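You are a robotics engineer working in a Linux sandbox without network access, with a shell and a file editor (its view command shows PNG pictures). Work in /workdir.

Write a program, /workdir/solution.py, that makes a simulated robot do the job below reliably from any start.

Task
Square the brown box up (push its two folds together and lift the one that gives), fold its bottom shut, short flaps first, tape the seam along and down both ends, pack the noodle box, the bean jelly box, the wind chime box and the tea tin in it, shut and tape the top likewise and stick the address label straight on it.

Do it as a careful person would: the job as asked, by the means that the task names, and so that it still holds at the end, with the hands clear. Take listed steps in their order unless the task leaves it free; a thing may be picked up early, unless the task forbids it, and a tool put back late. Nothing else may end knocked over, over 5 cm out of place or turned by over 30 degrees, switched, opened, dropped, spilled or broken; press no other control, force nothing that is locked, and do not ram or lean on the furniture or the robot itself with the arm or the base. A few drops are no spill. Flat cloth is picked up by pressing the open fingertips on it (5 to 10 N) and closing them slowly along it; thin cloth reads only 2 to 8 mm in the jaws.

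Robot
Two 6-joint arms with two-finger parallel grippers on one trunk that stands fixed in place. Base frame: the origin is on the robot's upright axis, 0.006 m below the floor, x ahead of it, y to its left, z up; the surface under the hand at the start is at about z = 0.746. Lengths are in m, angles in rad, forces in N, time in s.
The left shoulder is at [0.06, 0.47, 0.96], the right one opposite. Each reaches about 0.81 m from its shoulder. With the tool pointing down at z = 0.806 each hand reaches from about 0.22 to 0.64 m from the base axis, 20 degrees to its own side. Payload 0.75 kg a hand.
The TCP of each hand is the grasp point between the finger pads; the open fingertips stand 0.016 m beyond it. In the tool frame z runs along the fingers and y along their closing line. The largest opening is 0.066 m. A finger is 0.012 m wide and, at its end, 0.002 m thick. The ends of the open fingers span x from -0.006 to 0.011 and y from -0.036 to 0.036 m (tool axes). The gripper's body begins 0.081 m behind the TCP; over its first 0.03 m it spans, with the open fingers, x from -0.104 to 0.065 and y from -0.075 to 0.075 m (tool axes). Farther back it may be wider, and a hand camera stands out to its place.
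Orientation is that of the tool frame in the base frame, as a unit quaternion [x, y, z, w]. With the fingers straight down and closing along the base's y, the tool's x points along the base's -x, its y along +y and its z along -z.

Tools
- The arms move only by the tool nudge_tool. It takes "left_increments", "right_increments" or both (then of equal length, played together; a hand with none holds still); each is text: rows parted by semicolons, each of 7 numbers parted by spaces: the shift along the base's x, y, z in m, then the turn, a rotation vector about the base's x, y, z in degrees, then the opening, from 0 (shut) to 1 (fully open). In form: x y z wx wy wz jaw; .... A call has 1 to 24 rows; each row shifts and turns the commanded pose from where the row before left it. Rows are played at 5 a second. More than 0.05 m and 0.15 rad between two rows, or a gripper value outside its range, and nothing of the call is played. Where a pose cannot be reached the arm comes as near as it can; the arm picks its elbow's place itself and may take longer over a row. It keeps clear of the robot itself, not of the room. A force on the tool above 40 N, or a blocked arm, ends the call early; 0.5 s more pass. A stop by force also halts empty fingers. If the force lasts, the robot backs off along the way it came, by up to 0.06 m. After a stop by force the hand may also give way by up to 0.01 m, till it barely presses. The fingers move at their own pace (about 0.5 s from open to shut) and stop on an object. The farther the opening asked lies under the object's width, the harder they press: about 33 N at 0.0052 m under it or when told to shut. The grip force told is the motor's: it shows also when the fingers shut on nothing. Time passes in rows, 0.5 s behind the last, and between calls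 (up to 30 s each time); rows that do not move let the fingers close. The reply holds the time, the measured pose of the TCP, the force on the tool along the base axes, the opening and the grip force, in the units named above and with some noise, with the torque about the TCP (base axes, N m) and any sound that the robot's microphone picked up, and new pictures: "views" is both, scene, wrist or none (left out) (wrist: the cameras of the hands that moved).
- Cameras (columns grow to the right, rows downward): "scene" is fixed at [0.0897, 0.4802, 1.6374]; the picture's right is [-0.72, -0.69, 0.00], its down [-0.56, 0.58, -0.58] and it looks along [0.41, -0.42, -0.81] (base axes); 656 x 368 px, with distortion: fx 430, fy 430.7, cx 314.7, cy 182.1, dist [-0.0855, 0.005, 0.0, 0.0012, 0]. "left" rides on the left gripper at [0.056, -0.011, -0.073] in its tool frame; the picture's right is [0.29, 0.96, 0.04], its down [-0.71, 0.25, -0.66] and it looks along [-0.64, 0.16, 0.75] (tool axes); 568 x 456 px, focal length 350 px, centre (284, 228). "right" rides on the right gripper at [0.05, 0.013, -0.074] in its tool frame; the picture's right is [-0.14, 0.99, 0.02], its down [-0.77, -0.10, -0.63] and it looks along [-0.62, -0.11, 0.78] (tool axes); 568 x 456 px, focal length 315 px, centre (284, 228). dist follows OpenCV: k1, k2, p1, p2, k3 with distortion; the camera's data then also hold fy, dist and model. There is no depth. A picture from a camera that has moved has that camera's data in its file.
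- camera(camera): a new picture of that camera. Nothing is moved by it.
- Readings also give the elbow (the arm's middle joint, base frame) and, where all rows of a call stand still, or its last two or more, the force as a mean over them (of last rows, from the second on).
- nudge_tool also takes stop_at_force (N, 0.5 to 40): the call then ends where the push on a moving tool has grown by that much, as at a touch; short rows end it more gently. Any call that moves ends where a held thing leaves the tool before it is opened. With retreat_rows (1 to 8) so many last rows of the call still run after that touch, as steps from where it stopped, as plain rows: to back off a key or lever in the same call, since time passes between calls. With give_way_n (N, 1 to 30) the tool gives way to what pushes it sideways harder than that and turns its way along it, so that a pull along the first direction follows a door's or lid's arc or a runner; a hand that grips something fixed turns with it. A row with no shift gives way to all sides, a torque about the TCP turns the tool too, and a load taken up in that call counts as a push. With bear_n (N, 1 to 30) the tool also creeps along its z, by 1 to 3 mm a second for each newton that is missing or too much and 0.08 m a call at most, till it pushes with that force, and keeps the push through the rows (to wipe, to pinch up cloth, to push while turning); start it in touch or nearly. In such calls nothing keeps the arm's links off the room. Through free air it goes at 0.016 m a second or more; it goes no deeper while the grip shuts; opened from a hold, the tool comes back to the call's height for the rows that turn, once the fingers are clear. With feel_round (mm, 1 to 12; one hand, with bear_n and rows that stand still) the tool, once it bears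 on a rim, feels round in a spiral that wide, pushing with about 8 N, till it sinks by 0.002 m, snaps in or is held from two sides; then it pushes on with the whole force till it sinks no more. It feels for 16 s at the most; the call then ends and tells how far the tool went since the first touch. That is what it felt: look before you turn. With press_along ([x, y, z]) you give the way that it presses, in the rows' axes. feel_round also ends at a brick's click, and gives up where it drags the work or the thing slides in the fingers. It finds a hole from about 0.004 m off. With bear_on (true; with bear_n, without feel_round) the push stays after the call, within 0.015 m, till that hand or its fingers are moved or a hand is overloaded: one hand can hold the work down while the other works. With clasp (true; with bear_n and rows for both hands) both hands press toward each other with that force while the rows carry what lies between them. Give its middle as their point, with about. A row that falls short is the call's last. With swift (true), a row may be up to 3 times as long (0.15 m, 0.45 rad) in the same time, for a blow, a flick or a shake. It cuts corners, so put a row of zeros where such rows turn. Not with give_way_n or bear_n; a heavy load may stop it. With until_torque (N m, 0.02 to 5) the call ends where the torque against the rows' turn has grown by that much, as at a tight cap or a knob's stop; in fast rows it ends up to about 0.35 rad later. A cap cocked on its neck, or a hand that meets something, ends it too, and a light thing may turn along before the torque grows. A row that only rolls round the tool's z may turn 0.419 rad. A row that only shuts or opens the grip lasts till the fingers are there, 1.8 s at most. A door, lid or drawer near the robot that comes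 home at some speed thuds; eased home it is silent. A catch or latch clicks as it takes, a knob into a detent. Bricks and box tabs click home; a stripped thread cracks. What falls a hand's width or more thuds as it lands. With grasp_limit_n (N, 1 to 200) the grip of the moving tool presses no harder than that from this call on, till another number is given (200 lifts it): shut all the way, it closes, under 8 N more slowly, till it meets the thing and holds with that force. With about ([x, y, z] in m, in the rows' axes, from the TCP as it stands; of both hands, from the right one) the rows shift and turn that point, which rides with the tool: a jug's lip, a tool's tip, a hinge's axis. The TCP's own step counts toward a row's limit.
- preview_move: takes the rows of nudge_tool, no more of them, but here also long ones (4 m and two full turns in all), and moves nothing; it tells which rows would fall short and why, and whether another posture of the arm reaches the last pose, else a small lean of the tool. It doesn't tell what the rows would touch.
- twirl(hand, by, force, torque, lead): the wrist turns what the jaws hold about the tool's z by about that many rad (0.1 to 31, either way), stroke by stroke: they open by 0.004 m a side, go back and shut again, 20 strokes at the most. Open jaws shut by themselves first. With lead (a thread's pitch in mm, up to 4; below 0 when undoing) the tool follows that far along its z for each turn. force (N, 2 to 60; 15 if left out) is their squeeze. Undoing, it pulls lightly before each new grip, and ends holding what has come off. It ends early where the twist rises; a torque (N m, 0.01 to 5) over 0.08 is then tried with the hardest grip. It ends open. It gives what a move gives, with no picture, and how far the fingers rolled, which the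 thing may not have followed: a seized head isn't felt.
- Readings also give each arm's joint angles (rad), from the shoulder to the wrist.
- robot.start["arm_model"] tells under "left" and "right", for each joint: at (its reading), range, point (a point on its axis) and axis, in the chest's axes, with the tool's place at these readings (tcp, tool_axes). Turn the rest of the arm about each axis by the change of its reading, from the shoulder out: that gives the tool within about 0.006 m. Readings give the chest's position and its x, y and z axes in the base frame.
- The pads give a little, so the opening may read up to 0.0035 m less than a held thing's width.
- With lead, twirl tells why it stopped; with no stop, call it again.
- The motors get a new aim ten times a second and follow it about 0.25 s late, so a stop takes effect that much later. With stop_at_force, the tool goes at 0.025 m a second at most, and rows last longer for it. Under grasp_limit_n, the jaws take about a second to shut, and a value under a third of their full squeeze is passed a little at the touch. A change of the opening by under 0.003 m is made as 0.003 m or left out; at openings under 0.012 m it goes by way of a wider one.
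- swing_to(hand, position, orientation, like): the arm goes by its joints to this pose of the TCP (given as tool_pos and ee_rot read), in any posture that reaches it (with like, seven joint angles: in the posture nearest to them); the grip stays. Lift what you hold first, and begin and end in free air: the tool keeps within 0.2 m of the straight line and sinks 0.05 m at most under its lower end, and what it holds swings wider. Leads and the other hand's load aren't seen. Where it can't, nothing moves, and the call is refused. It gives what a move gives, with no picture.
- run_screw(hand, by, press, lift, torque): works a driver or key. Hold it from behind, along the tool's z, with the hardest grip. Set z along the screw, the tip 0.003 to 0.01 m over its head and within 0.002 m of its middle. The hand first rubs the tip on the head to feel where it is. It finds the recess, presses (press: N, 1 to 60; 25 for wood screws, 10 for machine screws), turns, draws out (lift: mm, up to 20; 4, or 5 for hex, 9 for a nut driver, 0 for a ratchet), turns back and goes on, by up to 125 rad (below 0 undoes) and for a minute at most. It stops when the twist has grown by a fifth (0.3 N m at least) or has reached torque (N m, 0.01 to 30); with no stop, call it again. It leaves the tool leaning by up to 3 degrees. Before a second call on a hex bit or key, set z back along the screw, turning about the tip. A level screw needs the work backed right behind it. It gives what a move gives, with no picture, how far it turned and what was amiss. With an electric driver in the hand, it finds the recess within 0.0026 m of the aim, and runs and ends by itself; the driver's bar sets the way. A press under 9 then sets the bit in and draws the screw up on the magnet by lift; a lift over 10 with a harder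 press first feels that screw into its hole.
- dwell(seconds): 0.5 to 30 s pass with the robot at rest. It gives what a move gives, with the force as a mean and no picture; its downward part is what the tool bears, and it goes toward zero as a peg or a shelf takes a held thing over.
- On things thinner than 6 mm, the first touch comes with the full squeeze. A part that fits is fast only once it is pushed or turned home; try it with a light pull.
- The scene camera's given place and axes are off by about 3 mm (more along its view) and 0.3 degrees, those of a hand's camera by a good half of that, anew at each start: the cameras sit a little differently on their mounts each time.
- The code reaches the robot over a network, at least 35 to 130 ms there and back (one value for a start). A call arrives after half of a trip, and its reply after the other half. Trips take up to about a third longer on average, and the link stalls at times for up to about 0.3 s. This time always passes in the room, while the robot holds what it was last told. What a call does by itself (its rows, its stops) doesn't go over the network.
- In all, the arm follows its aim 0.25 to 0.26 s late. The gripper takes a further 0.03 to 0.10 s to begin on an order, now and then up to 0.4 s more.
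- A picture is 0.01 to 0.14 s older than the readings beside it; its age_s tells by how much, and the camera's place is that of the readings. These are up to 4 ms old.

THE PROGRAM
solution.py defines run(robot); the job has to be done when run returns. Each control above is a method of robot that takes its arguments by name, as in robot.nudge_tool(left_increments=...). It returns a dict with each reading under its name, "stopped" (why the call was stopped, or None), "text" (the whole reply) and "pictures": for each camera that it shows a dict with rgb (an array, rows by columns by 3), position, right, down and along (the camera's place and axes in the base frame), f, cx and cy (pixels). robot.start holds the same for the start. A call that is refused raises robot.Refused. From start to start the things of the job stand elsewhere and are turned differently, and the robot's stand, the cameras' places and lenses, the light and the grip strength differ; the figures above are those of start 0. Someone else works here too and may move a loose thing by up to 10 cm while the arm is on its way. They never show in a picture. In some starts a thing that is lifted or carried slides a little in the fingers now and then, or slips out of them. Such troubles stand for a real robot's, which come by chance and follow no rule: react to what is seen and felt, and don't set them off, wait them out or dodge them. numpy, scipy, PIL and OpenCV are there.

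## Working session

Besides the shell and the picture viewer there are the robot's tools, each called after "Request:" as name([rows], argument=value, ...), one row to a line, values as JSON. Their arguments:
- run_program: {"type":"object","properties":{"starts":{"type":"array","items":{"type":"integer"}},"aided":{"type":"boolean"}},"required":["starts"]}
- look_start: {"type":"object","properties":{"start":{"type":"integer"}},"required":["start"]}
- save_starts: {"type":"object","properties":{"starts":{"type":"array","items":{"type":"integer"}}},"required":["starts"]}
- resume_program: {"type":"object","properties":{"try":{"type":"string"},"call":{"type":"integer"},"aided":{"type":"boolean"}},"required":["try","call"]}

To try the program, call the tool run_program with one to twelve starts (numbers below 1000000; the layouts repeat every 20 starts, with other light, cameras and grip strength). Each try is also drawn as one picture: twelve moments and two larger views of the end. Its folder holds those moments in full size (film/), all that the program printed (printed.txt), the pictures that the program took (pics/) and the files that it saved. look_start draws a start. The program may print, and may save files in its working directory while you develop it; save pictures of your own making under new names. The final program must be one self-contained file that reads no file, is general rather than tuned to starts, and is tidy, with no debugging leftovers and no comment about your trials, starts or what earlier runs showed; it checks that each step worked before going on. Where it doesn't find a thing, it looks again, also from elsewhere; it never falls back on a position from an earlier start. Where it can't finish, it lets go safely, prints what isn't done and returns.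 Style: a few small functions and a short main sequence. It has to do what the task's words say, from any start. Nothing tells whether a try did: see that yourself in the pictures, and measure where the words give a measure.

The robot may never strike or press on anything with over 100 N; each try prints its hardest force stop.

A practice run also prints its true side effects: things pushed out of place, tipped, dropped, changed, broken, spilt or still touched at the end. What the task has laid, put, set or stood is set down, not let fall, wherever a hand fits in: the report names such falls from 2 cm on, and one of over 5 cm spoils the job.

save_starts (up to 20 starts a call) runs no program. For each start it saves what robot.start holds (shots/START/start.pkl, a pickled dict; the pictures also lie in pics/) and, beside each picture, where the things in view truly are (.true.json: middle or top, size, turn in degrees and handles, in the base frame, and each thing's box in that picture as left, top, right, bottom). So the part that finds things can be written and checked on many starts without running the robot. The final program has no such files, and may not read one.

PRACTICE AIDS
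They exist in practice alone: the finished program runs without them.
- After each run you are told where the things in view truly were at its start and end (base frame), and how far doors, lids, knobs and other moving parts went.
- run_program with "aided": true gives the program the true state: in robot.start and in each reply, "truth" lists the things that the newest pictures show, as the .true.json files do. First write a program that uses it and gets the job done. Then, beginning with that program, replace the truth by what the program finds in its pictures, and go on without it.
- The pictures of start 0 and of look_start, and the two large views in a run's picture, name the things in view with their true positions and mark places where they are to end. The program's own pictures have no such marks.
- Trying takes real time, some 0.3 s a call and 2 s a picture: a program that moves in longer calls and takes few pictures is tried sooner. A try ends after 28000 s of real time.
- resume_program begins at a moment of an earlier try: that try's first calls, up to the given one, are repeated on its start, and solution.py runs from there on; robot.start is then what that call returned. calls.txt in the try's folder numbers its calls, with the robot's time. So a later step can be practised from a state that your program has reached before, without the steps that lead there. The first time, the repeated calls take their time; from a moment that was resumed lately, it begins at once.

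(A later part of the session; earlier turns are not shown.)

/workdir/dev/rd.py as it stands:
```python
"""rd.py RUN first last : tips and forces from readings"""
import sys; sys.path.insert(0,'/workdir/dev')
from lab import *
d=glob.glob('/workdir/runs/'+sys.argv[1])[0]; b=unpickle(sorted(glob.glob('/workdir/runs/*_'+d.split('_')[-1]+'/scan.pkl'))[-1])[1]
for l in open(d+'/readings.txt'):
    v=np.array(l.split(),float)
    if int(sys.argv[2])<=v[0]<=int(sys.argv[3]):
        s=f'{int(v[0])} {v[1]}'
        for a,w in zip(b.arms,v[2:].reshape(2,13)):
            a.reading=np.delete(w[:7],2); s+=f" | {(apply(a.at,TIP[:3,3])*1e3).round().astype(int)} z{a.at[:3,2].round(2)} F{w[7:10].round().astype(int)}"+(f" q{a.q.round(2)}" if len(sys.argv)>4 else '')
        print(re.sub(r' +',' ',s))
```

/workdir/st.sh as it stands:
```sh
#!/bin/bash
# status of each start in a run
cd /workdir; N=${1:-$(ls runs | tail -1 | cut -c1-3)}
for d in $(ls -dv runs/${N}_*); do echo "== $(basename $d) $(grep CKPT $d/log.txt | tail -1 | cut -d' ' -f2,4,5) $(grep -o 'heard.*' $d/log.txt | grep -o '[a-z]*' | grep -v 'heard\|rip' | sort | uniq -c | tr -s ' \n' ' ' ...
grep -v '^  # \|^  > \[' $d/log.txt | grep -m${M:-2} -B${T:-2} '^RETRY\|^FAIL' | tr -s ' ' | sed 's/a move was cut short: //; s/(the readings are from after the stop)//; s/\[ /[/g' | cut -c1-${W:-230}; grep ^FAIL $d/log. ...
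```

Request:
run_program(starts=[6,7,8,9,10,11], aided=true)

```text
start 6: the program ran to its end; ended at 972 s after 457 calls; force stops 0; side effects: none; picture: runs/136_start6/film.png
truly, at the start (base frame, m): brown box middle [0.363, -0.036, 0.739], turned -68.0 degrees; noodle box middle [0.386, 0.166, 0.753], turned -102.0 degrees; brown box inside top [0.321, -0.052, 0.821], turned -68.0 degrees; bean jelly box middle [0.357, 0.266, 0.752], turned -93.0 degrees; wind chime box middle [0.487, 0.321, 0.763], turned -152.0 degrees; tea tin middle [0.29, -0.351, 0.773], turned -87.0 degrees; address label middle [0.571, 0.174, 0.813], turned -101.0 degrees; brown box back bottom flap middle [0.337, -0.218, 0.749], turned to 0.0 degrees (shut 90.0, open 0.0); brown box back wall middle [0.422, -0.184, 0.749], turned to 178.0 degrees (shut 90.0, open 0.0); brown box front bottom flap middle [0.278, -0.069, 0.739], turned to 0.0 degrees (shut 90.0, open 0.0); brown box left bottom flap middle [0.269, -0.035, 0.746], turned to 0.0 degrees (shut 90.0, open 0.0); brown box left wall middle [0.35, -0.003, 0.746], turned to 2.0 degrees (shut 90.0, open 0.0); brown box right bottom flap middle [0.353, -0.249, 0.742], turned to -0.0 degrees (shut 90.0, open 0.0); brown box right wall middle [0.435, -0.217, 0.742], turned to 2.0 degrees (shut 90.0, open 0.0); brown box back top flap middle [0.507, -0.151, 0.749], turned to 0.0 degrees (shut 90.0, open 0.0); brown box left top flap middle [0.431, 0.029, 0.746], turned to 0.0 degrees (shut 90.0, open 0.0)
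truly, at the end (base frame, m): brown box middle [0.423, -0.103, 0.869], turned -30.0 degrees; noodle box middle [0.365, 0.358, 0.753], turned 70.0 degrees; brown box inside top [0.463, -0.032, 0.914], turned -30.0 degrees; bean jelly box middle [0.357, 0.266, 0.752], turned -93.0 degrees; wind chime box middle [0.487, 0.321, 0.763], turned -152.0 degrees; tea tin middle [0.29, -0.351, 0.773], turned -87.0 degrees; address label middle [0.571, 0.174, 0.813], turned -101.0 degrees; magazine bundle middle [0.455, 0.465, 0.754], turned -102.0 degrees; red tape gun middle [0.527, -0.473, 0.767], turned 21.0 degrees
truly, parts that move: brown box back bottom flap turns from 90 (shut) to 0 (open) degrees: 0 at the start, -0.9 to 90.3 on the way, 90.3 at the end; brown box back wall turns from 90 (shut) to 0 (open) degrees: 178 at the start, 45 to 178 on the way, 87.7 at the end; brown box front bottom flap turns from 90 (shut) to 0 (open) degrees: 0 at the start, -1.8 to 90.3 on the way, 90.2 at the end; brown box left bottom flap turns from 90 (shut) to 0 (open) degrees: 0 at the start, 0 to 147.7 on the way, 90 at the end; brown box left wall turns from 90 (shut) to 0 (open) degrees: 2 at the start, 2 to 135 on the way, 92.3 at the end; brown box right bottom flap turns from 90 (shut) to 0 (open) degrees: -0 at the start, -0.1 to 148.7 on the way, 90 at the end; brown box right wall turns from 90 (shut) to 0 (open) degrees: 2 at the start, 2 to 135 on the way, 92.3 at the end; brown box back top flap turns from 90 (shut) to 0 (open) degrees: 0 at the start, -3.2 to 1.2 on the way, 1.2 at the end

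start 7: the program ran to its end; ended at 268 s after 144 calls; force stops 3, the hardest at 40 N; side effects: none; picture: runs/136_start7/film.png
truly, at the start (base frame, m): brown box middle [0.408, 0.0, 0.734], turned -92.0 degrees; noodle box middle [0.359, 0.19, 0.747], turned -71.0 degrees; brown box inside top [0.363, 0.002, 0.815], turned -92.0 degrees; bean jelly box middle [0.491, 0.348, 0.746], turned 104.0 degrees; wind chime box middle [0.297, 0.438, 0.758], turned -158.0 degrees; tea tin middle [0.269, -0.338, 0.766], turned -99.0 degrees; address label middle [0.567, 0.223, 0.807], turned -92.0 degrees; brown box back wall middle [0.401, -0.16, 0.743], turned to 178.0 degrees (shut 90.0, open 0.0); brown box back top flap middle [0.493, -0.164, 0.743], turned to 0.0 degrees (shut 90.0, open 0.0); brown box back bottom flap middle [0.31, -0.156, 0.743], turned to 0.0 degrees (shut 90.0, open 0.0); brown box left wall middle [0.409, 0.035, 0.74], turned to 2.0 degrees (shut 90.0, open 0.0); brown box front top flap middle [0.499, -0.004, 0.734], turned to 0.0 degrees (shut 90.0, open 0.0); brown box front bottom flap middle [0.317, 0.003, 0.734], turned to 0.0 degrees (shut 90.0, open 0.0); brown box left top flap middle [0.497, 0.031, 0.74], turned to 0.0 degrees (shut 90.0, open 0.0); brown box left bottom flap middle [0.322, 0.038, 0.74], turned to 0.0 degrees (shut 90.0, open 0.0); red tape gun middle [0.432, -0.417, 0.761], turned -4.0 degrees
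truly, at the end (base frame, m): brown box middle [0.408, 0.0, 0.734], turned -92.0 degrees; noodle box middle [0.325, 0.276, 0.747], turned 174.0 degrees; brown box inside top [0.363, 0.002, 0.815], turned -92.0 degrees; bean jelly box middle [0.491, 0.348, 0.746], turned 104.0 degrees; wind chime box middle [0.297, 0.438, 0.758], turned -158.0 degrees; tea tin middle [0.269, -0.338, 0.766], turned -99.0 degrees; address label middle [0.567, 0.223, 0.807], turned -92.0 degrees; red tape gun middle [0.432, -0.417, 0.761], turned -4.0 degrees; magazine bundle middle [0.509, 0.488, 0.75], turned -93.0 degrees
truly, parts that move: brown box back wall turns from 90 (shut) to 0 (open) degrees: 178 at the start, 178 to 178 on the way, 178 at the end; brown box back top flap turns from 90 (shut) to 0 (open) degrees: 0 at the start, 0 to 0 on the way, 0 at the end; brown box back bottom flap turns from 90 (shut) to 0 (open) degrees: 0 at the start, 0 to 0 on the way, 0 at the end; brown box left wall turns from 90 (shut) to 0 (open) degrees: 2 at the start, 2 to 2 on the way, 2 at the end; brown box front top flap turns from 90 (shut) to 0 (open) degrees: 0 at the start, 0 to 0 on the way, 0 at the end; brown box front bottom flap turns from 90 (shut) to 0 (open) degrees: 0 at the start, 0 to 0 on the way, 0 at the end; brown box left top flap turns from 90 (shut) to 0 (open) degrees: 0 at the start, 0 to 0 on the way, 0 at the end; brown box left bottom flap turns from 90 (shut) to 0 (open) degrees: 0 at the start, 0 to 0 on the way, 0 at the end

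start 8: the program ran to its end; ended at 1332 s after 676 calls; force stops 0; side effects: none; picture: runs/136_start8/film.png
truly, at the start (base frame, m): brown box middle [0.462, 0.032, 0.743], turned -98.0 degrees; noodle box middle [0.468, 0.23, 0.758], turned -99.0 degrees; bean jelly box middle [0.416, 0.362, 0.757], turned -86.0 degrees; wind chime box middle [0.558, 0.337, 0.769], turned -15.0 degrees; tea tin middle [0.514, -0.303, 0.775], turned -113.0 degrees; address label middle [0.653, 0.292, 0.816], turned -93.0 degrees; brown box back bottom flap middle [0.35, -0.114, 0.752], turned to 0.0 degrees (shut 90.0, open 0.0); brown box back wall middle [0.44, -0.127, 0.752], turned to 178.0 degrees (shut 90.0, open 0.0); brown box front bottom flap middle [0.372, 0.044, 0.743], turned to 0.0 degrees (shut 90.0, open 0.0); brown box left bottom flap middle [0.381, 0.079, 0.75], turned to 0.0 degrees (shut 90.0, open 0.0); brown box left wall middle [0.467, 0.066, 0.75], turned to 2.0 degrees (shut 90.0, open 0.0); brown box back top flap middle [0.53, -0.14, 0.752], turned to 0.0 degrees (shut 90.0, open 0.0); brown box front top flap middle [0.553, 0.019, 0.743], turned to 0.0 degrees (shut 90.0, open 0.0); brown box left top flap middle [0.554, 0.054, 0.75], turned to 0.0 degrees (shut 90.0, open 0.0); label feeder middle [0.679, 0.291, 0.779], turned -93.0 degrees
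truly, at the end (base frame, m): brown box middle [0.5, 0.036, 0.794], turned -37.0 degrees; address label middle [0.431, -0.05, 0.846], turned -127.0 degrees; magazine bundle middle [0.576, 0.551, 0.758], turned -91.0 degrees
truly, parts that move: brown box back bottom flap turns from 90 (shut) to 0 (open) degrees: 0 at the start, 0 to 90.3 on the way, 90 at the end; brown box back wall turns from 90 (shut) to 0 (open) degrees: 178 at the start, 45 to 178 on the way, 87.9 at the end; brown box front bottom flap turns from 90 (shut) to 0 (open) degrees: 0 at the start, 0 to 90.3 on the way, 90 at the end; brown box left bottom flap turns from 90 (shut) to 0 (open) degrees: 0 at the start, 0 to 147.6 on the way, 89.7 at the end; brown box left wall turns from 90 (shut) to 0 (open) degrees: 2 at the start, 2 to 135 on the way, 92.1 at the end; brown box back top flap turns from 90 (shut) to 0 (open) degrees: 0 at the start, -87.1 to 90.5 on the way, 90.2 at the end; brown box front top flap turns from 90 (shut) to 0 (open) degrees: 0 at the start, -92.7 to 90.3 on the way, 90.2 at the end; brown box left top flap turns from 90 (shut) to 0 (open) degrees: 0 at the start, -69.2 to 103.5 on the way, 89.9 at the end

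start 9: the program ran to its end; ended at 1408 s after 767 calls; force stops 3, the hardest at 48 N; side effects: none; picture: runs/136_start9/film.png
truly, at the start (base frame, m): brown box middle [0.471, 0.068, 0.745], turned -103.0 degrees; noodle box middle [0.432, 0.241, 0.76], turned -92.0 degrees; brown box inside top [0.428, 0.077, 0.827], turned -103.0 degrees; bean jelly box middle [0.362, 0.365, 0.759], turned -171.0 degrees; wind chime box middle [0.464, 0.392, 0.771], turned -46.0 degrees; tea tin middle [0.458, -0.26, 0.777], turned -97.0 degrees; address label middle [0.591, 0.338, 0.819], turned -82.0 degrees; brown box back bottom flap middle [0.347, -0.068, 0.755], turned to 0.0 degrees (shut 90.0, open 0.0); brown box back wall middle [0.436, -0.088, 0.755], turned to 178.0 degrees (shut 90.0, open 0.0); brown box front bottom flap middle [0.382, 0.088, 0.745], turned to 0.0 degrees (shut 90.0, open 0.0); brown box left bottom flap middle [0.394, 0.121, 0.752], turned to 0.0 degrees (shut 90.0, open 0.0); brown box left wall middle [0.479, 0.102, 0.752], turned to 2.0 degrees (shut 90.0, open 0.0); brown box back top flap middle [0.525, -0.109, 0.755], turned to 0.0 degrees (shut 90.0, open 0.0); brown box front top flap middle [0.56, 0.047, 0.745], turned to 0.0 degrees (shut 90.0, open 0.0); brown box left top flap middle [0.564, 0.082, 0.752], turned to 0.0 degrees (shut 90.0, open 0.0); label feeder middle [0.616, 0.341, 0.781], turned -82.0 degrees
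truly, at the end (base frame, m): brown box middle [0.49, 0.036, 0.796], turned -37.0 degrees; noodle box middle [0.412, 0.368, 0.809], turned 105.0 degrees; brown box inside top [0.441, -0.03, 0.751], turned -37.0 degrees; bean jelly box middle [0.362, 0.366, 0.759], turned -171.0 degrees; wind chime box middle [0.469, 0.395, 0.771], turned -48.0 degrees; tea tin middle [0.375, -0.233, 0.777], turned -88.0 degrees; address label middle [0.591, 0.338, 0.819], turned -82.0 degrees; magazine bundle middle [0.505, 0.567, 0.762], turned -78.0 degrees
truly, parts that move: brown box back bottom flap turns from 90 (shut) to 0 (open) degrees: 0 at the start, 0 to 90.3 on the way, 90.2 at the end; brown box back wall turns from 90 (shut) to 0 (open) degrees: 178 at the start, 45 to 178 on the way, 87.8 at the end; brown box front bottom flap turns from 90 (shut) to 0 (open) degrees: 0 at the start, 0 to 90.3 on the way, 90.1 at the end; brown box left bottom flap turns from 90 (shut) to 0 (open) degrees: 0 at the start, 0 to 147.3 on the way, 89.9 at the end; brown box left wall turns from 90 (shut) to 0 (open) degrees: 2 at the start, 2 to 135 on the way, 92.2 at the end; brown box back top flap turns from 90 (shut) to 0 (open) degrees: 0 at the start, -86.4 to 1.1 on the way, -50.3 at the end; brown box front top flap turns from 90 (shut) to 0 (open) degrees: 0 at the start, -92.1 to 2.3 on the way, -53.9 at the end; brown box left top flap turns from 90 (shut) to 0 (open) degrees: 0 at the start, -69.1 to 1.5 on the way, -38.9 at the end

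start 10: the program ran to its end; ended at 1585 s after 841 calls; force stops 3, the hardest at 42 N; side effects: none; picture: runs/136_start10/film.png
truly, at the start (base frame, m): brown box middle [0.423, -0.005, 0.751], turned -84.0 degrees; noodle box middle [0.492, 0.222, 0.766], turned -108.0 degrees; brown box inside top [0.379, -0.01, 0.833], turned -84.0 degrees; bean jelly box middle [0.552, 0.315, 0.765], turned 160.0 degrees; wind chime box middle [0.426, 0.322, 0.777], turned 64.0 degrees; tea tin middle [0.332, -0.329, 0.785], turned -91.0 degrees; address label middle [0.654, 0.238, 0.825], turned -100.0 degrees; brown box back bottom flap middle [0.348, -0.173, 0.761], turned to 0.0 degrees (shut 90.0, open 0.0); brown box front bottom flap middle [0.332, -0.014, 0.751], turned to 0.0 degrees (shut 90.0, open 0.0); brown box left bottom flap middle [0.332, 0.021, 0.758], turned to 0.0 degrees (shut 90.0, open 0.0); brown box back wall middle [0.439, -0.164, 0.761], turned to 178.0 degrees (shut 90.0, open 0.0); brown box left wall middle [0.419, 0.03, 0.758], turned to 2.0 degrees (shut 90.0, open 0.0); brown box back top flap middle [0.53, -0.155, 0.761], turned to 0.0 degrees (shut 90.0, open 0.0); brown box front top flap middle [0.514, 0.004, 0.751], turned to 0.0 degrees (shut 90.0, open 0.0); brown box left top flap middle [0.506, 0.039, 0.758], turned to 0.0 degrees (shut 90.0, open 0.0); label feeder middle [0.679, 0.234, 0.787], turned -100.0 degrees
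truly, at the end (base frame, m): brown box middle [0.49, 0.036, 0.802], turned -38.0 degrees; noodle box middle [0.423, -0.045, 0.773], turned 52.0 degrees; brown box inside top [0.44, -0.028, 0.757], turned -38.0 degrees; bean jelly box middle [0.431, -0.051, 0.804], turned -127.0 degrees; wind chime box middle [0.412, 0.221, 0.777], turned 95.0 degrees; tea tin middle [0.332, -0.329, 0.785], turned -91.0 degrees; address label middle [0.654, 0.238, 0.825], turned -100.0 degrees; red tape gun middle [0.47, -0.387, 0.779], turned 23.0 degrees; magazine bundle middle [0.594, 0.502, 0.768], turned -95.0 degrees
truly, parts that move: brown box back bottom flap turns from 90 (shut) to 0 (open) degrees: 0 at the start, 0 to 90.3 on the way, 90.1 at the end; brown box front bottom flap turns from 90 (shut) to 0 (open) degrees: 0 at the start, -0.9 to 90.3 on the way, 90.1 at the end; brown box left bottom flap turns from 90 (shut) to 0 (open) degrees: 0 at the start, 0 to 148.9 on the way, 89.9 at the end; brown box back wall turns from 90 (shut) to 0 (open) degrees: 178 at the start, 45 to 178 on the way, 87.8 at the end; brown box left wall turns from 90 (shut) to 0 (open) degrees: 2 at the start, 2 to 135 on the way, 92.2 at the end; brown box back top flap turns from 90 (shut) to 0 (open) degrees: 0 at the start, -86.1 to 4.3 on the way, -50 at the end; brown box front top flap turns from 90 (shut) to 0 (open) degrees: 0 at the start, -91.2 to 2 on the way, -53.2 at the end; brown box left top flap turns from 90 (shut) to 0 (open) degrees: 0 at the start, -69.1 to 0 on the way, -37.2 at the end

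start 11: the program ran to its end; ended at 1338 s after 661 calls; force stops 0; side effects: none; picture: runs/136_start11/film.png
truly, at the start (base frame, m): brown box middle [0.446, 0.055, 0.735], turned -97.0 degrees; noodle box middle [0.396, 0.216, 0.749], turned 85.0 degrees; brown box inside top [0.402, 0.06, 0.817], turned -97.0 degrees; bean jelly box middle [0.309, 0.321, 0.748], turned -92.0 degrees; wind chime box middle [0.357, 0.429, 0.759], turned 89.0 degrees; tea tin middle [0.348, -0.246, 0.768], turned -67.0 degrees; address label middle [0.504, 0.391, 0.808], turned -95.0 degrees; brown box back bottom flap middle [0.337, -0.093, 0.744], turned to 0.0 degrees (shut 90.0, open 0.0); brown box front bottom flap middle [0.355, 0.066, 0.735], turned to 0.0 degrees (shut 90.0, open 0.0); brown box left bottom flap middle [0.363, 0.1, 0.742], turned to 0.0 degrees (shut 90.0, open 0.0); brown box back wall middle [0.428, -0.104, 0.744], turned to 178.0 degrees (shut 90.0, open 0.0); brown box left wall middle [0.45, 0.09, 0.742], turned to 2.0 degrees (shut 90.0, open 0.0); brown box back top flap middle [0.518, -0.114, 0.744], turned to 0.0 degrees (shut 90.0, open 0.0); brown box front top flap middle [0.537, 0.044, 0.735], turned to 0.0 degrees (shut 90.0, open 0.0); brown box left top flap middle [0.537, 0.08, 0.742], turned to 0.0 degrees (shut 90.0, open 0.0); label feeder middle [0.53, 0.389, 0.771], turned -95.0 degrees
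truly, at the end (base frame, m): brown box middle [0.491, 0.046, 0.785], turned -36.0 degrees; address label middle [0.419, -0.05, 0.838], turned -125.0 degrees; magazine bundle middle [0.453, 0.572, 0.752], turned -84.0 degrees; label feeder middle [0.53, 0.389, 0.771], turned -95.0 degrees
truly, parts that move: brown box back bottom flap turns from 90 (shut) to 0 (open) degrees: 0 at the start, 0 to 90.3 on the way, 90 at the end; brown box front bottom flap turns from 90 (shut) to 0 (open) degrees: 0 at the start, -0.6 to 90.3 on the way, 90 at the end; brown box left bottom flap turns from 90 (shut) to 0 (open) degrees: 0 at the start, 0 to 149.3 on the way, 89.7 at the end; brown box back wall turns from 90 (shut) to 0 (open) degrees: 178 at the start, 45 to 178 on the way, 87.9 at the end; brown box left wall turns from 90 (shut) to 0 (open) degrees: 2 at the start, 2 to 135 on the way, 92.1 at the end; brown box back top flap turns from 90 (shut) to 0 (open) degrees: 0 at the start, -88.7 to 90.5 on the way, 90.2 at the end; brown box front top flap turns from 90 (shut) to 0 (open) degrees: 0 at the start, -89.6 to 90.3 on the way, 90.2 at the end; brown box left top flap turns from 90 (shut) to 0 (open) degrees: 0 at the start, -67.5 to 101.6 on the way, 89.9 at the end
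```

```bash
cd /workdir; grep -h gives runs/136*/log.txt | tr '\n' ' '; ./st.sh
```

```text
  > gives 0.0112   > gives 0.0097   > gives 0.0027   > gives 0.0083   > gives 0.0107   > gives 0.0085   > gives 0.0099 == 136_start6 shut1 376 t=796  2 snap  !1
 > hold [0.002 0.001 0.001]
 box [85] moved [10. -1.] 1 c=92 [90 89 90 90] err [3. -1. -1.] -0.1 c=92 b[90 90 90 90] t[-0 -0 1 0]
RETRY 289 Trouble('the tape does not lie all along the seam') seal_bottom:5>tape_seam:179
--
 hold [76, 78, 32] [0.2 -1.2 1.4 0.3 1.3 -0.1]
 plan right 5.52 open=0 lean=-3 (card 30@0 strain 0.96@0/23 d=0.530 q=[0.3 0.5 1.2 -1.4 -0.7 1.4]; gap -9@1)
RETRY 338 Trouble('the right hand has no room or no reach') seal_bottom:5>tape_seam:174>run_tape:140>reach:56
FAIL Trouble('the tape does not lie all along the seam') persist:42>seal_bottom:5>tape_seam:179
== 136_start7 lay 64 t=120  !3
 to [0.32 0.28]
 ! 88 stopped in row 9 (left hand): the force on the tool passed its limit at 40 N ; the command
RETRY 88 Blocked('stopped in row 9 (left hand): the force on the tool passed its limit square_up:112><genexpr>:112>push_folds:57>advance:182>move:333>play:321>call:292
 box [91] moved [-0. 0.] 0 c=2 [0 4 1 4] err [1. 2. -1.] 0.3 c=2 b[-0 0 0 0] t[-0 0 0 0]
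 ! 111 stopped in row 9 (right hand): the force on the tool passed its limit at 40 N ; the comman
RETRY 111 Blocked('stopped in row 9 (right hand): the force on the tool passed its limit square_up:112><genexpr>:112>push_folds:57>advance:182>move:333>play:321>call:292
FAIL Blocked('a move was cut short: stopped in row 9 (right hand): the force on the tool passed its 
== 136_start8 label 668 t=1318  2 snap  !1
== 136_start9 spread 578 t=1189  2 snap  !4
 to [0.42 0.37]
 ! 91 stopped in row 9 (left hand): the force on the tool passed its limit at 48 N ; the command
RETRY 91 Blocked('stopped in row 9 (left hand): the force on the tool passed its limit square_up:112><genexpr>:112>push_folds:57>advance:182>move:333>play:321>call:292
--
CKPT square 136_start9 155 t=313
 ! 158 stopped in row 9 (right hand): the force on the tool passed its limit at 40 N ; the comman
RETRY 158 Blocked('stopped in row 9 (right hand): the force on the tool passed its limit stand_up:185>roll_box:145>advance:182>move:333>play:321>call:292
FAIL Trouble('the noodle box is not to be found') persist:42>pack:356>find:164
== 136_start10 jelly 775 t=1494  3 snap  !5
 to [0.42 0.37]
 ! 136 stopped in row 6 (right hand): the held thing left the tool; the commanded pose is now the measured one
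RETRY 136 Missed('stopped in row 6 (right hand): the held thing left the tool; the comma square_up:114><genexpr>:114>overbend:107>advance:182>move:333>play:321>call:292
--
 locate chime [-19 -1057 31] 0.58 near
 locate chime [-64 -1054 -15] 0.51 near
RETRY 212 Trouble('the wind chime box is not to be found') square_up:112><genexpr>:112>push_folds:54>prepare:187>make_room:163>again:70>set_aside:149>find:164
FAIL Blocked('a move was cut short: stopped in row 3 (right hand): the force on the tool passed its 
== 136_start11 label 653 t=1324  2 snap  !1
```

```bash
cd /workdir && f(){ tr -s ' ' < runs/$1/log.txt | sed 's/\[ /[/g' | awk '/# [0-9]* heard/{sub(/.*heard: /,""); h=h" "$0; next} {print $0 (h?" <"h">":""); h=""}' | grep -v '^ # ' | cut -c1-${W:-170}; }; declare -f f > lg.sh; echo 'f $1' >> lg.sh; chmod +x lg.sh; ./lg.sh 136_start6 | sed -n '/CKPT turn/,$p'; python3 dev/rd.py 136_start7 86 89 q; python3 dev/rd.py 136_start7 109 112; grep -h '# 88\|# 111' runs/136_start7/log.txt | cut -c1-400
```

```text
CKPT turn 136_start6 204 t=452
 > hold [0.002 0.006 0.001]
 box [87] moved [16. -7.] 6 c=92 [90 89 90 90] err [2. -3. -1.] 0.0 c=92 b[90 90 90 90] t[-0 -0 1 0]
CKPT shut1 136_start6 217 t=475
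 locate tape [-3 -3 0] 0.75 near
 close tape [-2 -4 0] z-1 [70] change [0.9 -1.2]
 hold [78, 76, 32] [0. -0.1 1.4 0.2 1.4 -0.2]
 plan right 1.40 open=0 lean=-3 (card 30@0 strain 0.74@0/23 d=0.513 q=[0.3 0.5 1.3 -1.3 -0.7 1.3]; gap 6@1)
 hold [58, 57, 17] [-2.1 0.3 4. 0.3 0.5 -1.4]
 hold [55, 55, 52] [7. -1.8 4.2 0.4 -1.9 -2.2] < rip, rip>
 > landed 0.0119 < rip>
 > hold [0.002 0.001 0.001] < rip rip>
 box [85] moved [10. -1.] 1 c=92 [90 89 90 90] err [3. -1. -1.] -0.1 c=92 b[90 90 90 90] t[-0 -0 1 0] < rip, rip rip, rip, rip rip, rip rip, rip snap>
 > [0.44 0.41 0.4 0.35 0.33 0.35 0.34 0.32]
 > [0.61 0.53 0.41 0.28 0.23 0.05 0.1 0.18]
 > [0.53 0.54 0.53 0.53 0.53 0.52 0.54 0.54 0.54 0.55 0.53 0.54 0.52 0.52 0.52 0.53 0.51 0.54 0.56 0.55 0.55 0.57]
RETRY 289 Trouble('the tape does not lie all along the seam') seal_bottom:5>tape_seam:179
 box [87] moved [-0. -0.] -0 c=92 [88 88 89 94] err [2. -2. -1.] -0.1 c=92 b[90 90 90 90] t[-0 1 1 0]
 > hold [0.001 0.001 -0. ]
 box [85] moved [3. -2.] 0 c=92 [90 89 90 90] err [2. -2. -1.] -0.0 c=92 b[90 90 90 90] t[-0 1 1 -0]
CKPT shut1 136_start6 319 t=684
 locate tape [-4 -4 1] 0.76 near
 close tape [-2 -5 1] z-1 [68] change [1.1 -1. ]
 hold [76, 78, 32] [0.2 -1.2 1.4 0.3 1.3 -0.1]
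 plan right 5.52 open=0 lean=-3 (card 30@0 strain 0.96@0/23 d=0.530 q=[0.3 0.5 1.2 -1.4 -0.7 1.4]; gap -9@1)
RETRY 338 Trouble('the right hand has no room or no reach') seal_bottom:5>tape_seam:174>run_tape:140>reach:56
 box [83, 84] moved [-19. 9.] -1 c=92 [87 87 89 90] err [3. -2. -1.] -0.2 c=92 b[90 90 90 90] t[-0 0 1 1]
 > hold [0.001 0. 0.001]
 box [87] moved [2. -2.] 0 c=92 [90 89 90 89] err [2. -2. -1.] -0.0 c=92 b[90 90 90 90] t[-0 0 1 1]
CKPT shut1 136_start6 376 t=796
 locate tape [38 -290 -118] 0.73 near
 close tape [-2 -4 1] z-1 [68] change [1.4 -1.1]
 hold [74, 74, 33] [0.5 -0.8 0.9 0.2 2. -0.3]
 plan right 1.08 open=0 lean=-3 (card 30@0 strain 0.75@0/23 d=0.514 q=[0.3 0.5 1.3 -1.3 -0.7 1.3]; gap 9@1)
 hold [53, 53, 20] [-2. -0.4 3.7 0.1 0.4 -1.5]
 hold [54, 54, 46] [6.1 -2.1 5.4 -0.2 -2.2 -2.5] < rip, rip>
 > landed 0.0125 < rip>
 > hold [0. 0.001 0.001] < rip rip>
 box [85] moved [10. -2.] 1 c=92 [90 89 90 89] err [3. -1. -1.] -0.2 c=92 b[90 90 90 90] t[-0 0 1 0] < rip, rip rip, rip, rip rip, rip rip, rip snap>
 > [0.34 0.32 0.3 0.29 0.29 0.29 0.29 0.28]
 > [0.59 0.52 0.38 0.26 0.22 0.02 0.08 0.2 ]
 > [0.53 0.52 0.51 0.54 0.55 0.54 0.56 0.56 0.55 0.57 0.57 0.58 0.56 0.57 0.57 0.55 0.55 0.55 0.54 0.56 0.57 0.77]
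RETRY 449 Trouble('the tape does not lie all along the seam') seal_bottom:5>tape_seam:179
FAIL Trouble('the tape does not lie all along the seam') persist:42>seal_bottom:5>tape_seam:179
86 167.0 | [413 129 839] z[-0.02 -0.31 -0.95] F[-11 10 3] q[ 0.66 0.49 1.62 0.33 0.88 -1.14] | [ 398 -287 839] z[ 0. 0.14 -0.99] F[2 0 6] q[ 0.43 0.25 1.97 0.17 0.87 -1.2 ]
87 169.0 | [412 128 762] z[-0.01 -0.31 -0.95] F[ 4 -4 4] q[ 0.66 0.63 1.66 0.4 0.7 -1.24] | [ 399 -286 762] z[ 0. 0.14 -0.99] F[3 2 5] q[ 0.44 0.44 2.01 0.2 0.64 -1.26]
88 171.7 | [412 129 733] z[-0.02 -0.31 -0.95] F[-1 3 6] q[ 0.66 0.7 1.66 0.43 0.65 -1.29] | [ 399 -285 731] z[ 0.01 0.14 -0.99] F[-3 0 4] q[ 0.44 0.52 2.01 0.24 0.56 -1.31]
89 172.5 | [412 129 733] z[-0.02 -0.31 -0.95] F[-2 2 4] q[ 0.66 0.7 1.66 0.43 0.65 -1.29] | [ 399 -285 731] z[ 0.01 0.14 -0.99] F[-5 -2 1] q[ 0.44 0.52 2.01 0.25 0.56 -1.31]
109 205.9 | [413 129 841] z[-0.01 -0.31 -0.95] F[-13 10 -1] | [ 398 -286 840] z[ 0. 0.14 -0.99] F[-12 -4 2]
110 207.9 | [412 129 763] z[-0.01 -0.31 -0.95] F[ 3 -4 5] | [ 399 -286 761] z[ 0.01 0.14 -0.99] F[3 2 5]
111 210.7 | [413 130 733] z[-0.02 -0.31 -0.95] F[-2 3 6] | [ 398 -288 730] z[-0. 0.14 -0.99] F[-4 -2 6]
112 211.6 | [413 130 733] z[-0.02 -0.31 -0.95] F[-3 3 6] | [ 398 -288 730] z[-0. 0.14 -0.99] F[-1 1 3]
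  # 88 stopped in row 9 (left hand): the force on the tool passed its limit at 40 N (the readings are from after the stop); the commanded pose is now the measured one
  # 111 stopped in row 9 (right hand): the force on the tool passed its limit at 40 N (the readings are from after the stop); the commanded pose is now the measured one
```

View /workdir/runs/136_start8/film.png

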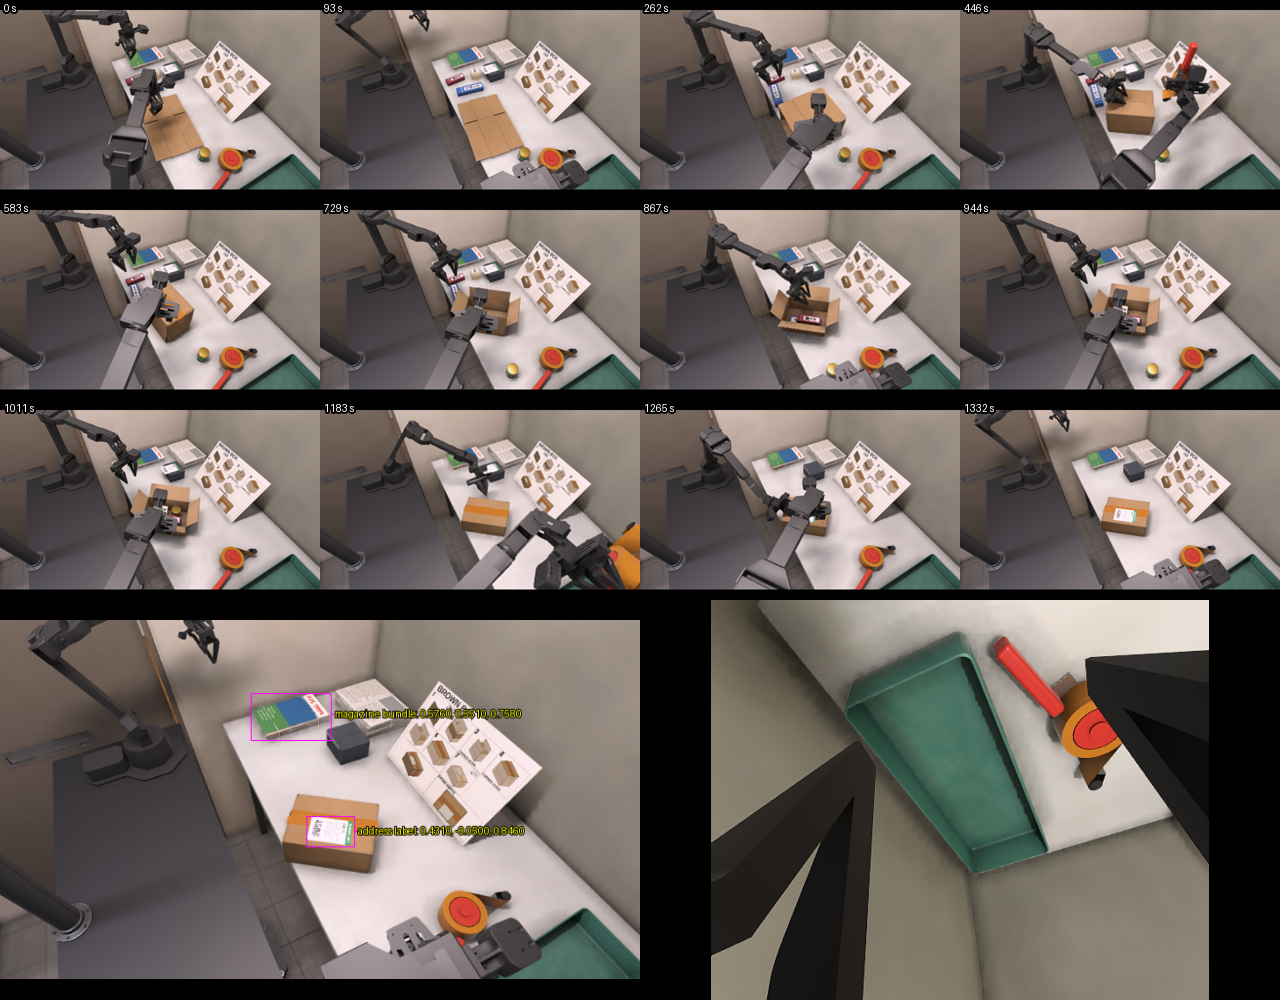

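```bash
cd /workdir && ./lg.sh 136_start9 | sed -n '1,/CKPT stand/p'; echo; ./lg.sh 136_start10 | sed -n '/CKPT lay/,/CKPT stand/p' | cut -c1-200; ./lg.sh 136_start10 | sed -n '/CKPT jelly/,$p'
```

```text
 cal [4.2 -0.9 1.3 -0.4] 0.96
 locate noodle [3 -3 0] 0.83 
 locate jelly [4 -3 0] 0.92 
 locate chime [6 -2 0] 0.87 
 locate tea [2 -1 0] 0.72 
 locate tape [3 -1 0] 0.82 
 locate address [4 -5 -1] 0.86 
CKPT survey 136_start9 62 t=99
CKPT lay 136_start9 63 t=113
 aside noodle bo [0.44 0.24]
 locate noodle [3 -3 -1] 0.93 near
 close noodle [4 -3 -1] z0 [93] change [0.9 0.2]
 to [0.42 0.37]
 ! 91 a move was cut short: stopped in row 9 (left hand): the force on the tool passed its limit at 48 N (the readings are from after the stop); the command
RETRY 91 Blocked('a move was cut short: stopped in row 9 (left hand): the force on the tool passed its limit square_up:112><genexpr>:112>push_folds:57>advance:182>move:33
 box [93] moved [-0. -0.] -0 c=2 [0 -2 1 0] err [4. -1. 1.] -0.5 c=2 b[0 0 0 -0] t[0 0 0 -0]
 > gives 0.0099
 box [86] moved [-12. 24.] -6 c=38 [0 0 0 0] err [3. -0. 2.] -0.3 c=39 b[0 0 0 1] t[-0 0 0 -0]
CKPT pushed 136_start9 129 t=252
 box [83, 85] moved [1. 2.] -1 c=91 [0 0 0 0] err [3. -1. 5.] -0.2 c=91 b[0 0 0 1] t[-0 0 0 1]
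CKPT square 136_start9 155 t=313
 ! 158 a move was cut short: stopped in row 9 (right hand): the force on the tool passed its limit at 40 N (the readings are from after the stop); the comman
RETRY 158 Blocked('a move was cut short: stopped in row 9 (right hand): the force on the tool passed its limit stand_up:185>roll_box:145>advance:182>move:333>play:321>cal
 box [12, 28, 42, 42, 40, 40] moved [0. 0.] 0 c=91 [0 0 0 0] err [9. 28. 49.] 6.4 c=91 b[0 0 0 1] t[-0 0 0 1]
 box [88] moved [0. 0.] 0 c=91 [2 3 2 2] err [3. -1. 5.] -0.2 c=91 b[0 0 0 1] t[-0 0 0 1]
 ! 207 a move was cut short: stopped in row 9 (right hand): the force on the tool passed its limit at 40 N (the readings are from after the stop); the comman
RETRY 207 Blocked('a move was cut short: stopped in row 9 (right hand): the force on the tool passed its limit stand_up:185>roll_box:145>advance:182>move:333>play:321>cal
 box [14, 31, 40, 42, 42, 42] moved [0. 0.] 0 c=91 [2 3 2 2] err [9. 28. 49.] 6.4 c=91 b[0 0 0 1] t[-0 0 0 1]
 box [86] moved [-0. 0.] -0 c=91 [2 3 3 2] err [3. -1. 5.] -0.2 c=91 b[0 0 0 1] t[-0 0 0 1]
 box [91] moved [-7. -0.] 0 c=89 [1 1 1 -1] err [3. -1. 1.] 0.1 c=90 b[0 0 0 1] t[-0 0 0 1]
CKPT stand 136_start9 268 t=552

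CKPT lay 136_start10 64 t=115
 > gives 0.0112
 box [89] moved [-1. 16.] -1 c=31 [0 0 0 0] err [3. 1. 4.] 0.3 c=30 b[0 0 0 1] t[-0 0 0 1]
CKPT pushed 136_start10 83 t=164
 aside noodle bo [0.49 0.22]
 locate noodle [2 0 0] 0.91 near
 close noodle [71 -1 0] z2 [0] change [0. 0.]
 aside noodle bo [0.49 0.22]
 locate noodle [2 0 0] 0.92 near
 close noodle [3 -1 0] z2 [92] change [1. -0.3]
 to [0.42 0.37]
 ! 136 a move was cut short: stopped in row 6 (right hand): the held thing left the tool; the commanded pose is now the measured one
RETRY 136 Missed('a move was cut short: stopped in row 6 (right hand): the held thing left the tool; the comma square_up:114><genexpr>:114>overbend:107>advance:182>move:3
 box [43, 45, 92] moved [6. 126.] -0 c=3 [2 2 -6 10] err [2. 0. 4.] 0.5 c=3 b[-0 0 -0 0] t[-0 0 -0 0]
 aside wind chim [0.43 0.32]
 locate chime [2 2 1] 0.53 near
 locate chime [-7 -1 38] 0.59 near
 locate chime [-66 -1053 18] 0.22 
 locate chime [-19 -1057 31] 0.58 near
 locate chime [-64 -1054 -15] 0.51 near
RETRY 212 Trouble('the wind chime box is not to be found') square_up:112><genexpr>:112>push_folds:54>prepare:187>make_room:163>again:70>set_aside:149>find:164
 box [95] moved [0. 0.] -0 c=3 [0 -2 -6 1] err [3. 1. 3.] 0.3 c=3 b[-0 0 -0 0] t[-0 0 -0 0]
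 > gives 0.0097
 box [91] moved [1. -14.] -0 c=37 [0 0 0 0] err [4. 1. 3.] 0.6 c=37 b[0 0 0 0] t[-0 0 0 0]
CKPT pushed 136_start10 248 t=446
 ! 259 a move was cut short: stopped in row 3 (right hand): the held thing left the tool; the commanded pose is now the measured one
 box [87] moved [-1. 3.] 1 c=91 [0 0 0 0] err [3. 1. 5.] 0.4 c=90 b[0 0 -0 0] t[-0 0 -0 0]
CKPT square 136_start10 275 t=508
 box [93] moved [-8. 1.] 0 c=89 [1 1 2 -2] err [2. 1. 3.] 0.3 c=89 b[0 0 1 0] t[-0 1 -0 0]
CKPT stand 136_start10 290 t=548
CKPT jelly 136_start10 775 t=1494
 locate chime [-3 -975 -32] 0.57 near
 ! 782 a move was cut short: stopped in row 4 (right hand): the force on the tool passed its limit at 41 N (the readings are from after the stop); the comman
RETRY 783 Blocked('a move was cut short: stopped in row 4 (right hand): the force on the tool passed its limit pack:356>find:159>look:80>reach:58>travel:347>play:321>call
 box [85] moved [-0. -0.] 0 c=88 [-37 -53 -38 -50] err [3. 0. 4.] 0.4 c=92 b[90 90 90 90] t[-38 -50 -37 -53]
 locate chime [2 -974 -34] 0.57 near
 ! 807 a move was cut short: stopped in row 4 (right hand): the force on the tool passed its limit at 42 N (the readings are from after the stop); the comman
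RETRY 808 Blocked('a move was cut short: stopped in row 4 (right hand): the force on the tool passed its limit pack:356>find:159>look:80>reach:58>travel:347>play:321>call
 box [86] moved [0. 0.] -0 c=88 [-37 -53 -38 -50] err [3. 0. 4.] 0.3 c=92 b[90 90 90 90] t[-38 -50 -37 -53]
 locate chime [-4 -967 -25] 0.55 near
 ! 832 a move was cut short: stopped in row 3 (right hand): the force on the tool passed its limit at 40 N (the readings are from after the stop); the comman
RETRY 833 Blocked('a move was cut short: stopped in row 3 (right hand): the force on the tool passed its limit pack:356>find:159>look:80>reach:58>travel:347>play:321>call
FAIL Blocked('a move was cut short: stopped in row 3 (right hand): the force on the tool passed its limit at 40 N (the readings are from after the stop); the commanded po
```

```bash
cd /workdir && cat dev/topview.py dev/mont.py dev/peek.py | head -60; ls runs/136_start6/pics | awk -F_ '$1>280 && $1<292' | grep png; ls runs/136_start6/pics | grep png | wc -l; ls runs/136_start6/pics | tail -8
```

```text
"""top views with clutter from scan.pkl files"""
import sys; sys.path.insert(0,'/workdir/dev')
from data import *
ims=[]
for f in sys.argv[1:]:
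    views,b,T=unpickle(f); b.find_edge(views)
    for n,(k,dy) in TRUE.items(): b.things[k]=Thing(k,level(*T[n]['centre'][:2],b.table[2,3],T[n]['yaw']+dy),vec(*T[n]['size'])[[1,0,2] if dy else [0,1,2]] if len(k.size) else vec())
    M=np.array([sample(np.where(v.hidden()[...,None],np.nan,v.rgb),v.project(MAP+b.table[2,3]*Z)) for v in views])
    im=np.nan_to_num(np.nanmedian(M,0))[...,::-1].astype(np.uint8)
    if hasattr(b,'find_clutter'):
        b.find_clutter(views); I=((b.clutter[:,:2]-MAP[0,0,:2])/MAP_CELL).round().astype(int); im[I[:,1],I[:,0]]=im[I[:,1],I[:,0]]*.7+(0,0,76)
    ims.append(np.ascontiguousarray(im.transpose(1,0,2)[::-1,::-1]))
sheet(ims,2,1.9)
import os,sys,glob,cv2,numpy as np
# usage: mont.py out cols scale files...   (hand pics are rotated 180)
out,cols,sc=sys.argv[1],int(sys.argv[2]),float(sys.argv[3])
ims=[]
for f in sys.argv[4:]:
    im=cv2.imread(f)
    if not os.environ.get("UP") and (f.endswith("left.png") or f.endswith("right.png")): im=im[::-1,::-1].copy()
    im=cv2.resize(im,None,fx=sc,fy=sc,interpolation=cv2.INTER_AREA if sc<1 else cv2.INTER_CUBIC)
    cv2.putText(im,f.split('/')[-1][:-4],(3,14),0,0.5,(0,255,255),1); ims.append(im)
H=max(i.shape[0] for i in ims);W=max(i.shape[1] for i in ims)
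ims=[np.pad(i,((0,H-i.shape[0]),(0,W-i.shape[1]),(0,0))) for i in ims]
while len(ims)%cols: ims.append(np.zeros_like(ims[0]))
cv2.imwrite(out,np.vstack([np.hstack(ims[i:i+cols]) for i in range(0,len(ims),cols)]))
import sys; sys.path.insert(0,'/workdir/dev')
from lab import *
def run(robot):
    ims=[]; T={}
    for c in('scene','left','right'):
        r=robot.camera(camera=c); im=np.asarray(r['pictures'][c]['rgb'])[...,::-1]; T.update({t['name']:t for t in r.get('truth',[])}); ims.append(cv2.resize(im,None,fx=368/len(im),fy=368/len(im),interpolation=cv2.INTER_AREA))
    cv2.imwrite('/workdir/tmp/a.png',np.hstack(ims))
    for n,t in T.items():
        if 'brown box ' not in n: log(n,t.get('centre'),t.get('yaw'),t.get('tilt'))
    log({k:v for k,v in robot.start.items() if 'tool_pos' in k or 'width' in k})
286_right.png
288_left.png
97
489_scene.json
489_scene.png
490_scene.json
490_scene.png
493_left.json
493_left.png
496_right.json
496_right.png
```

```bash
cd /workdir && python3 dev/topview.py runs/136_start9/scan.pkl runs/136_start10/scan.pkl; cp tmp/a.png tmp/b.png; ls runs/136_start6/pics | grep png | sed -n '40,56p' | tr '\n' ' '; ls runs/136_start10/*.pkl | tr '\n' ' ' | sed 's#runs/136_start10/##g'
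```

```text
201_scene.png 215_left.png 218_right.png 220_scene.png 221_scene.png 234_left.png 237_right.png 239_scene.png 240_scene.png 250_right.png 252_scene.png 253_scene.png 257_right.png 260_right.png 264_right.png 273_right.png 277_right.png fit_062_cal.pkl fit_081_box.pkl fit_089_noodle.pkl fit_094_close.pkl fit_103_noodle.pkl fit_109_close.pkl fit_162_box.pkl fit_169_chime.pkl fit_175_chime.pkl fit_200_chime.pkl fit_206_chime.pkl fit_212_chime.pkl fit_228_box.pkl fit_246_box.pkl fit_273_box.pkl fit_288_box.pkl fit_304_box.pkl fit_322_box.pkl fit_335_box.pkl fit_343_tape.pkl fit_348_close.pkl fit_356_hold.pkl fit_362_hold.pkl fit_370_hold.pkl fit_402_box.pkl fit_425_box.pkl fit_437_box.pkl fit_445_tape.pkl fit_450_close.pkl fit_458_hold.pkl fit_464_hold.pkl fit_474_hold.pkl fit_506_box.pkl fit_529_box.pkl fit_541_box.pkl fit_549_tape.pkl fit_554_close.pkl fit_562_hold.pkl fit_568_hold.pkl fit_578_hold.pkl fit_611_box.pkl fit_631_box.pkl fit_646_box.pkl fit_666_box.pkl fit_684_box.pkl fit_700_box.pkl fit_708_noodle.pkl fit_713_close.pkl fit_728_close.pkl fit_736_box.pkl fit_744_jelly.pkl fit_751_close.pkl fit_765_close.pkl fit_773_box.pkl fit_781_chime.pkl fit_799_box.pkl fit_806_chime.pkl fit_824_box.pkl fit_831_chime.pkl scan.pkl /workdir/dev/topview.py:9: RuntimeWarning: All-NaN slice encountered
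  im=np.nan_to_num(np.nanmedian(M,0))[...,::-1].astype(np.uint8)
```

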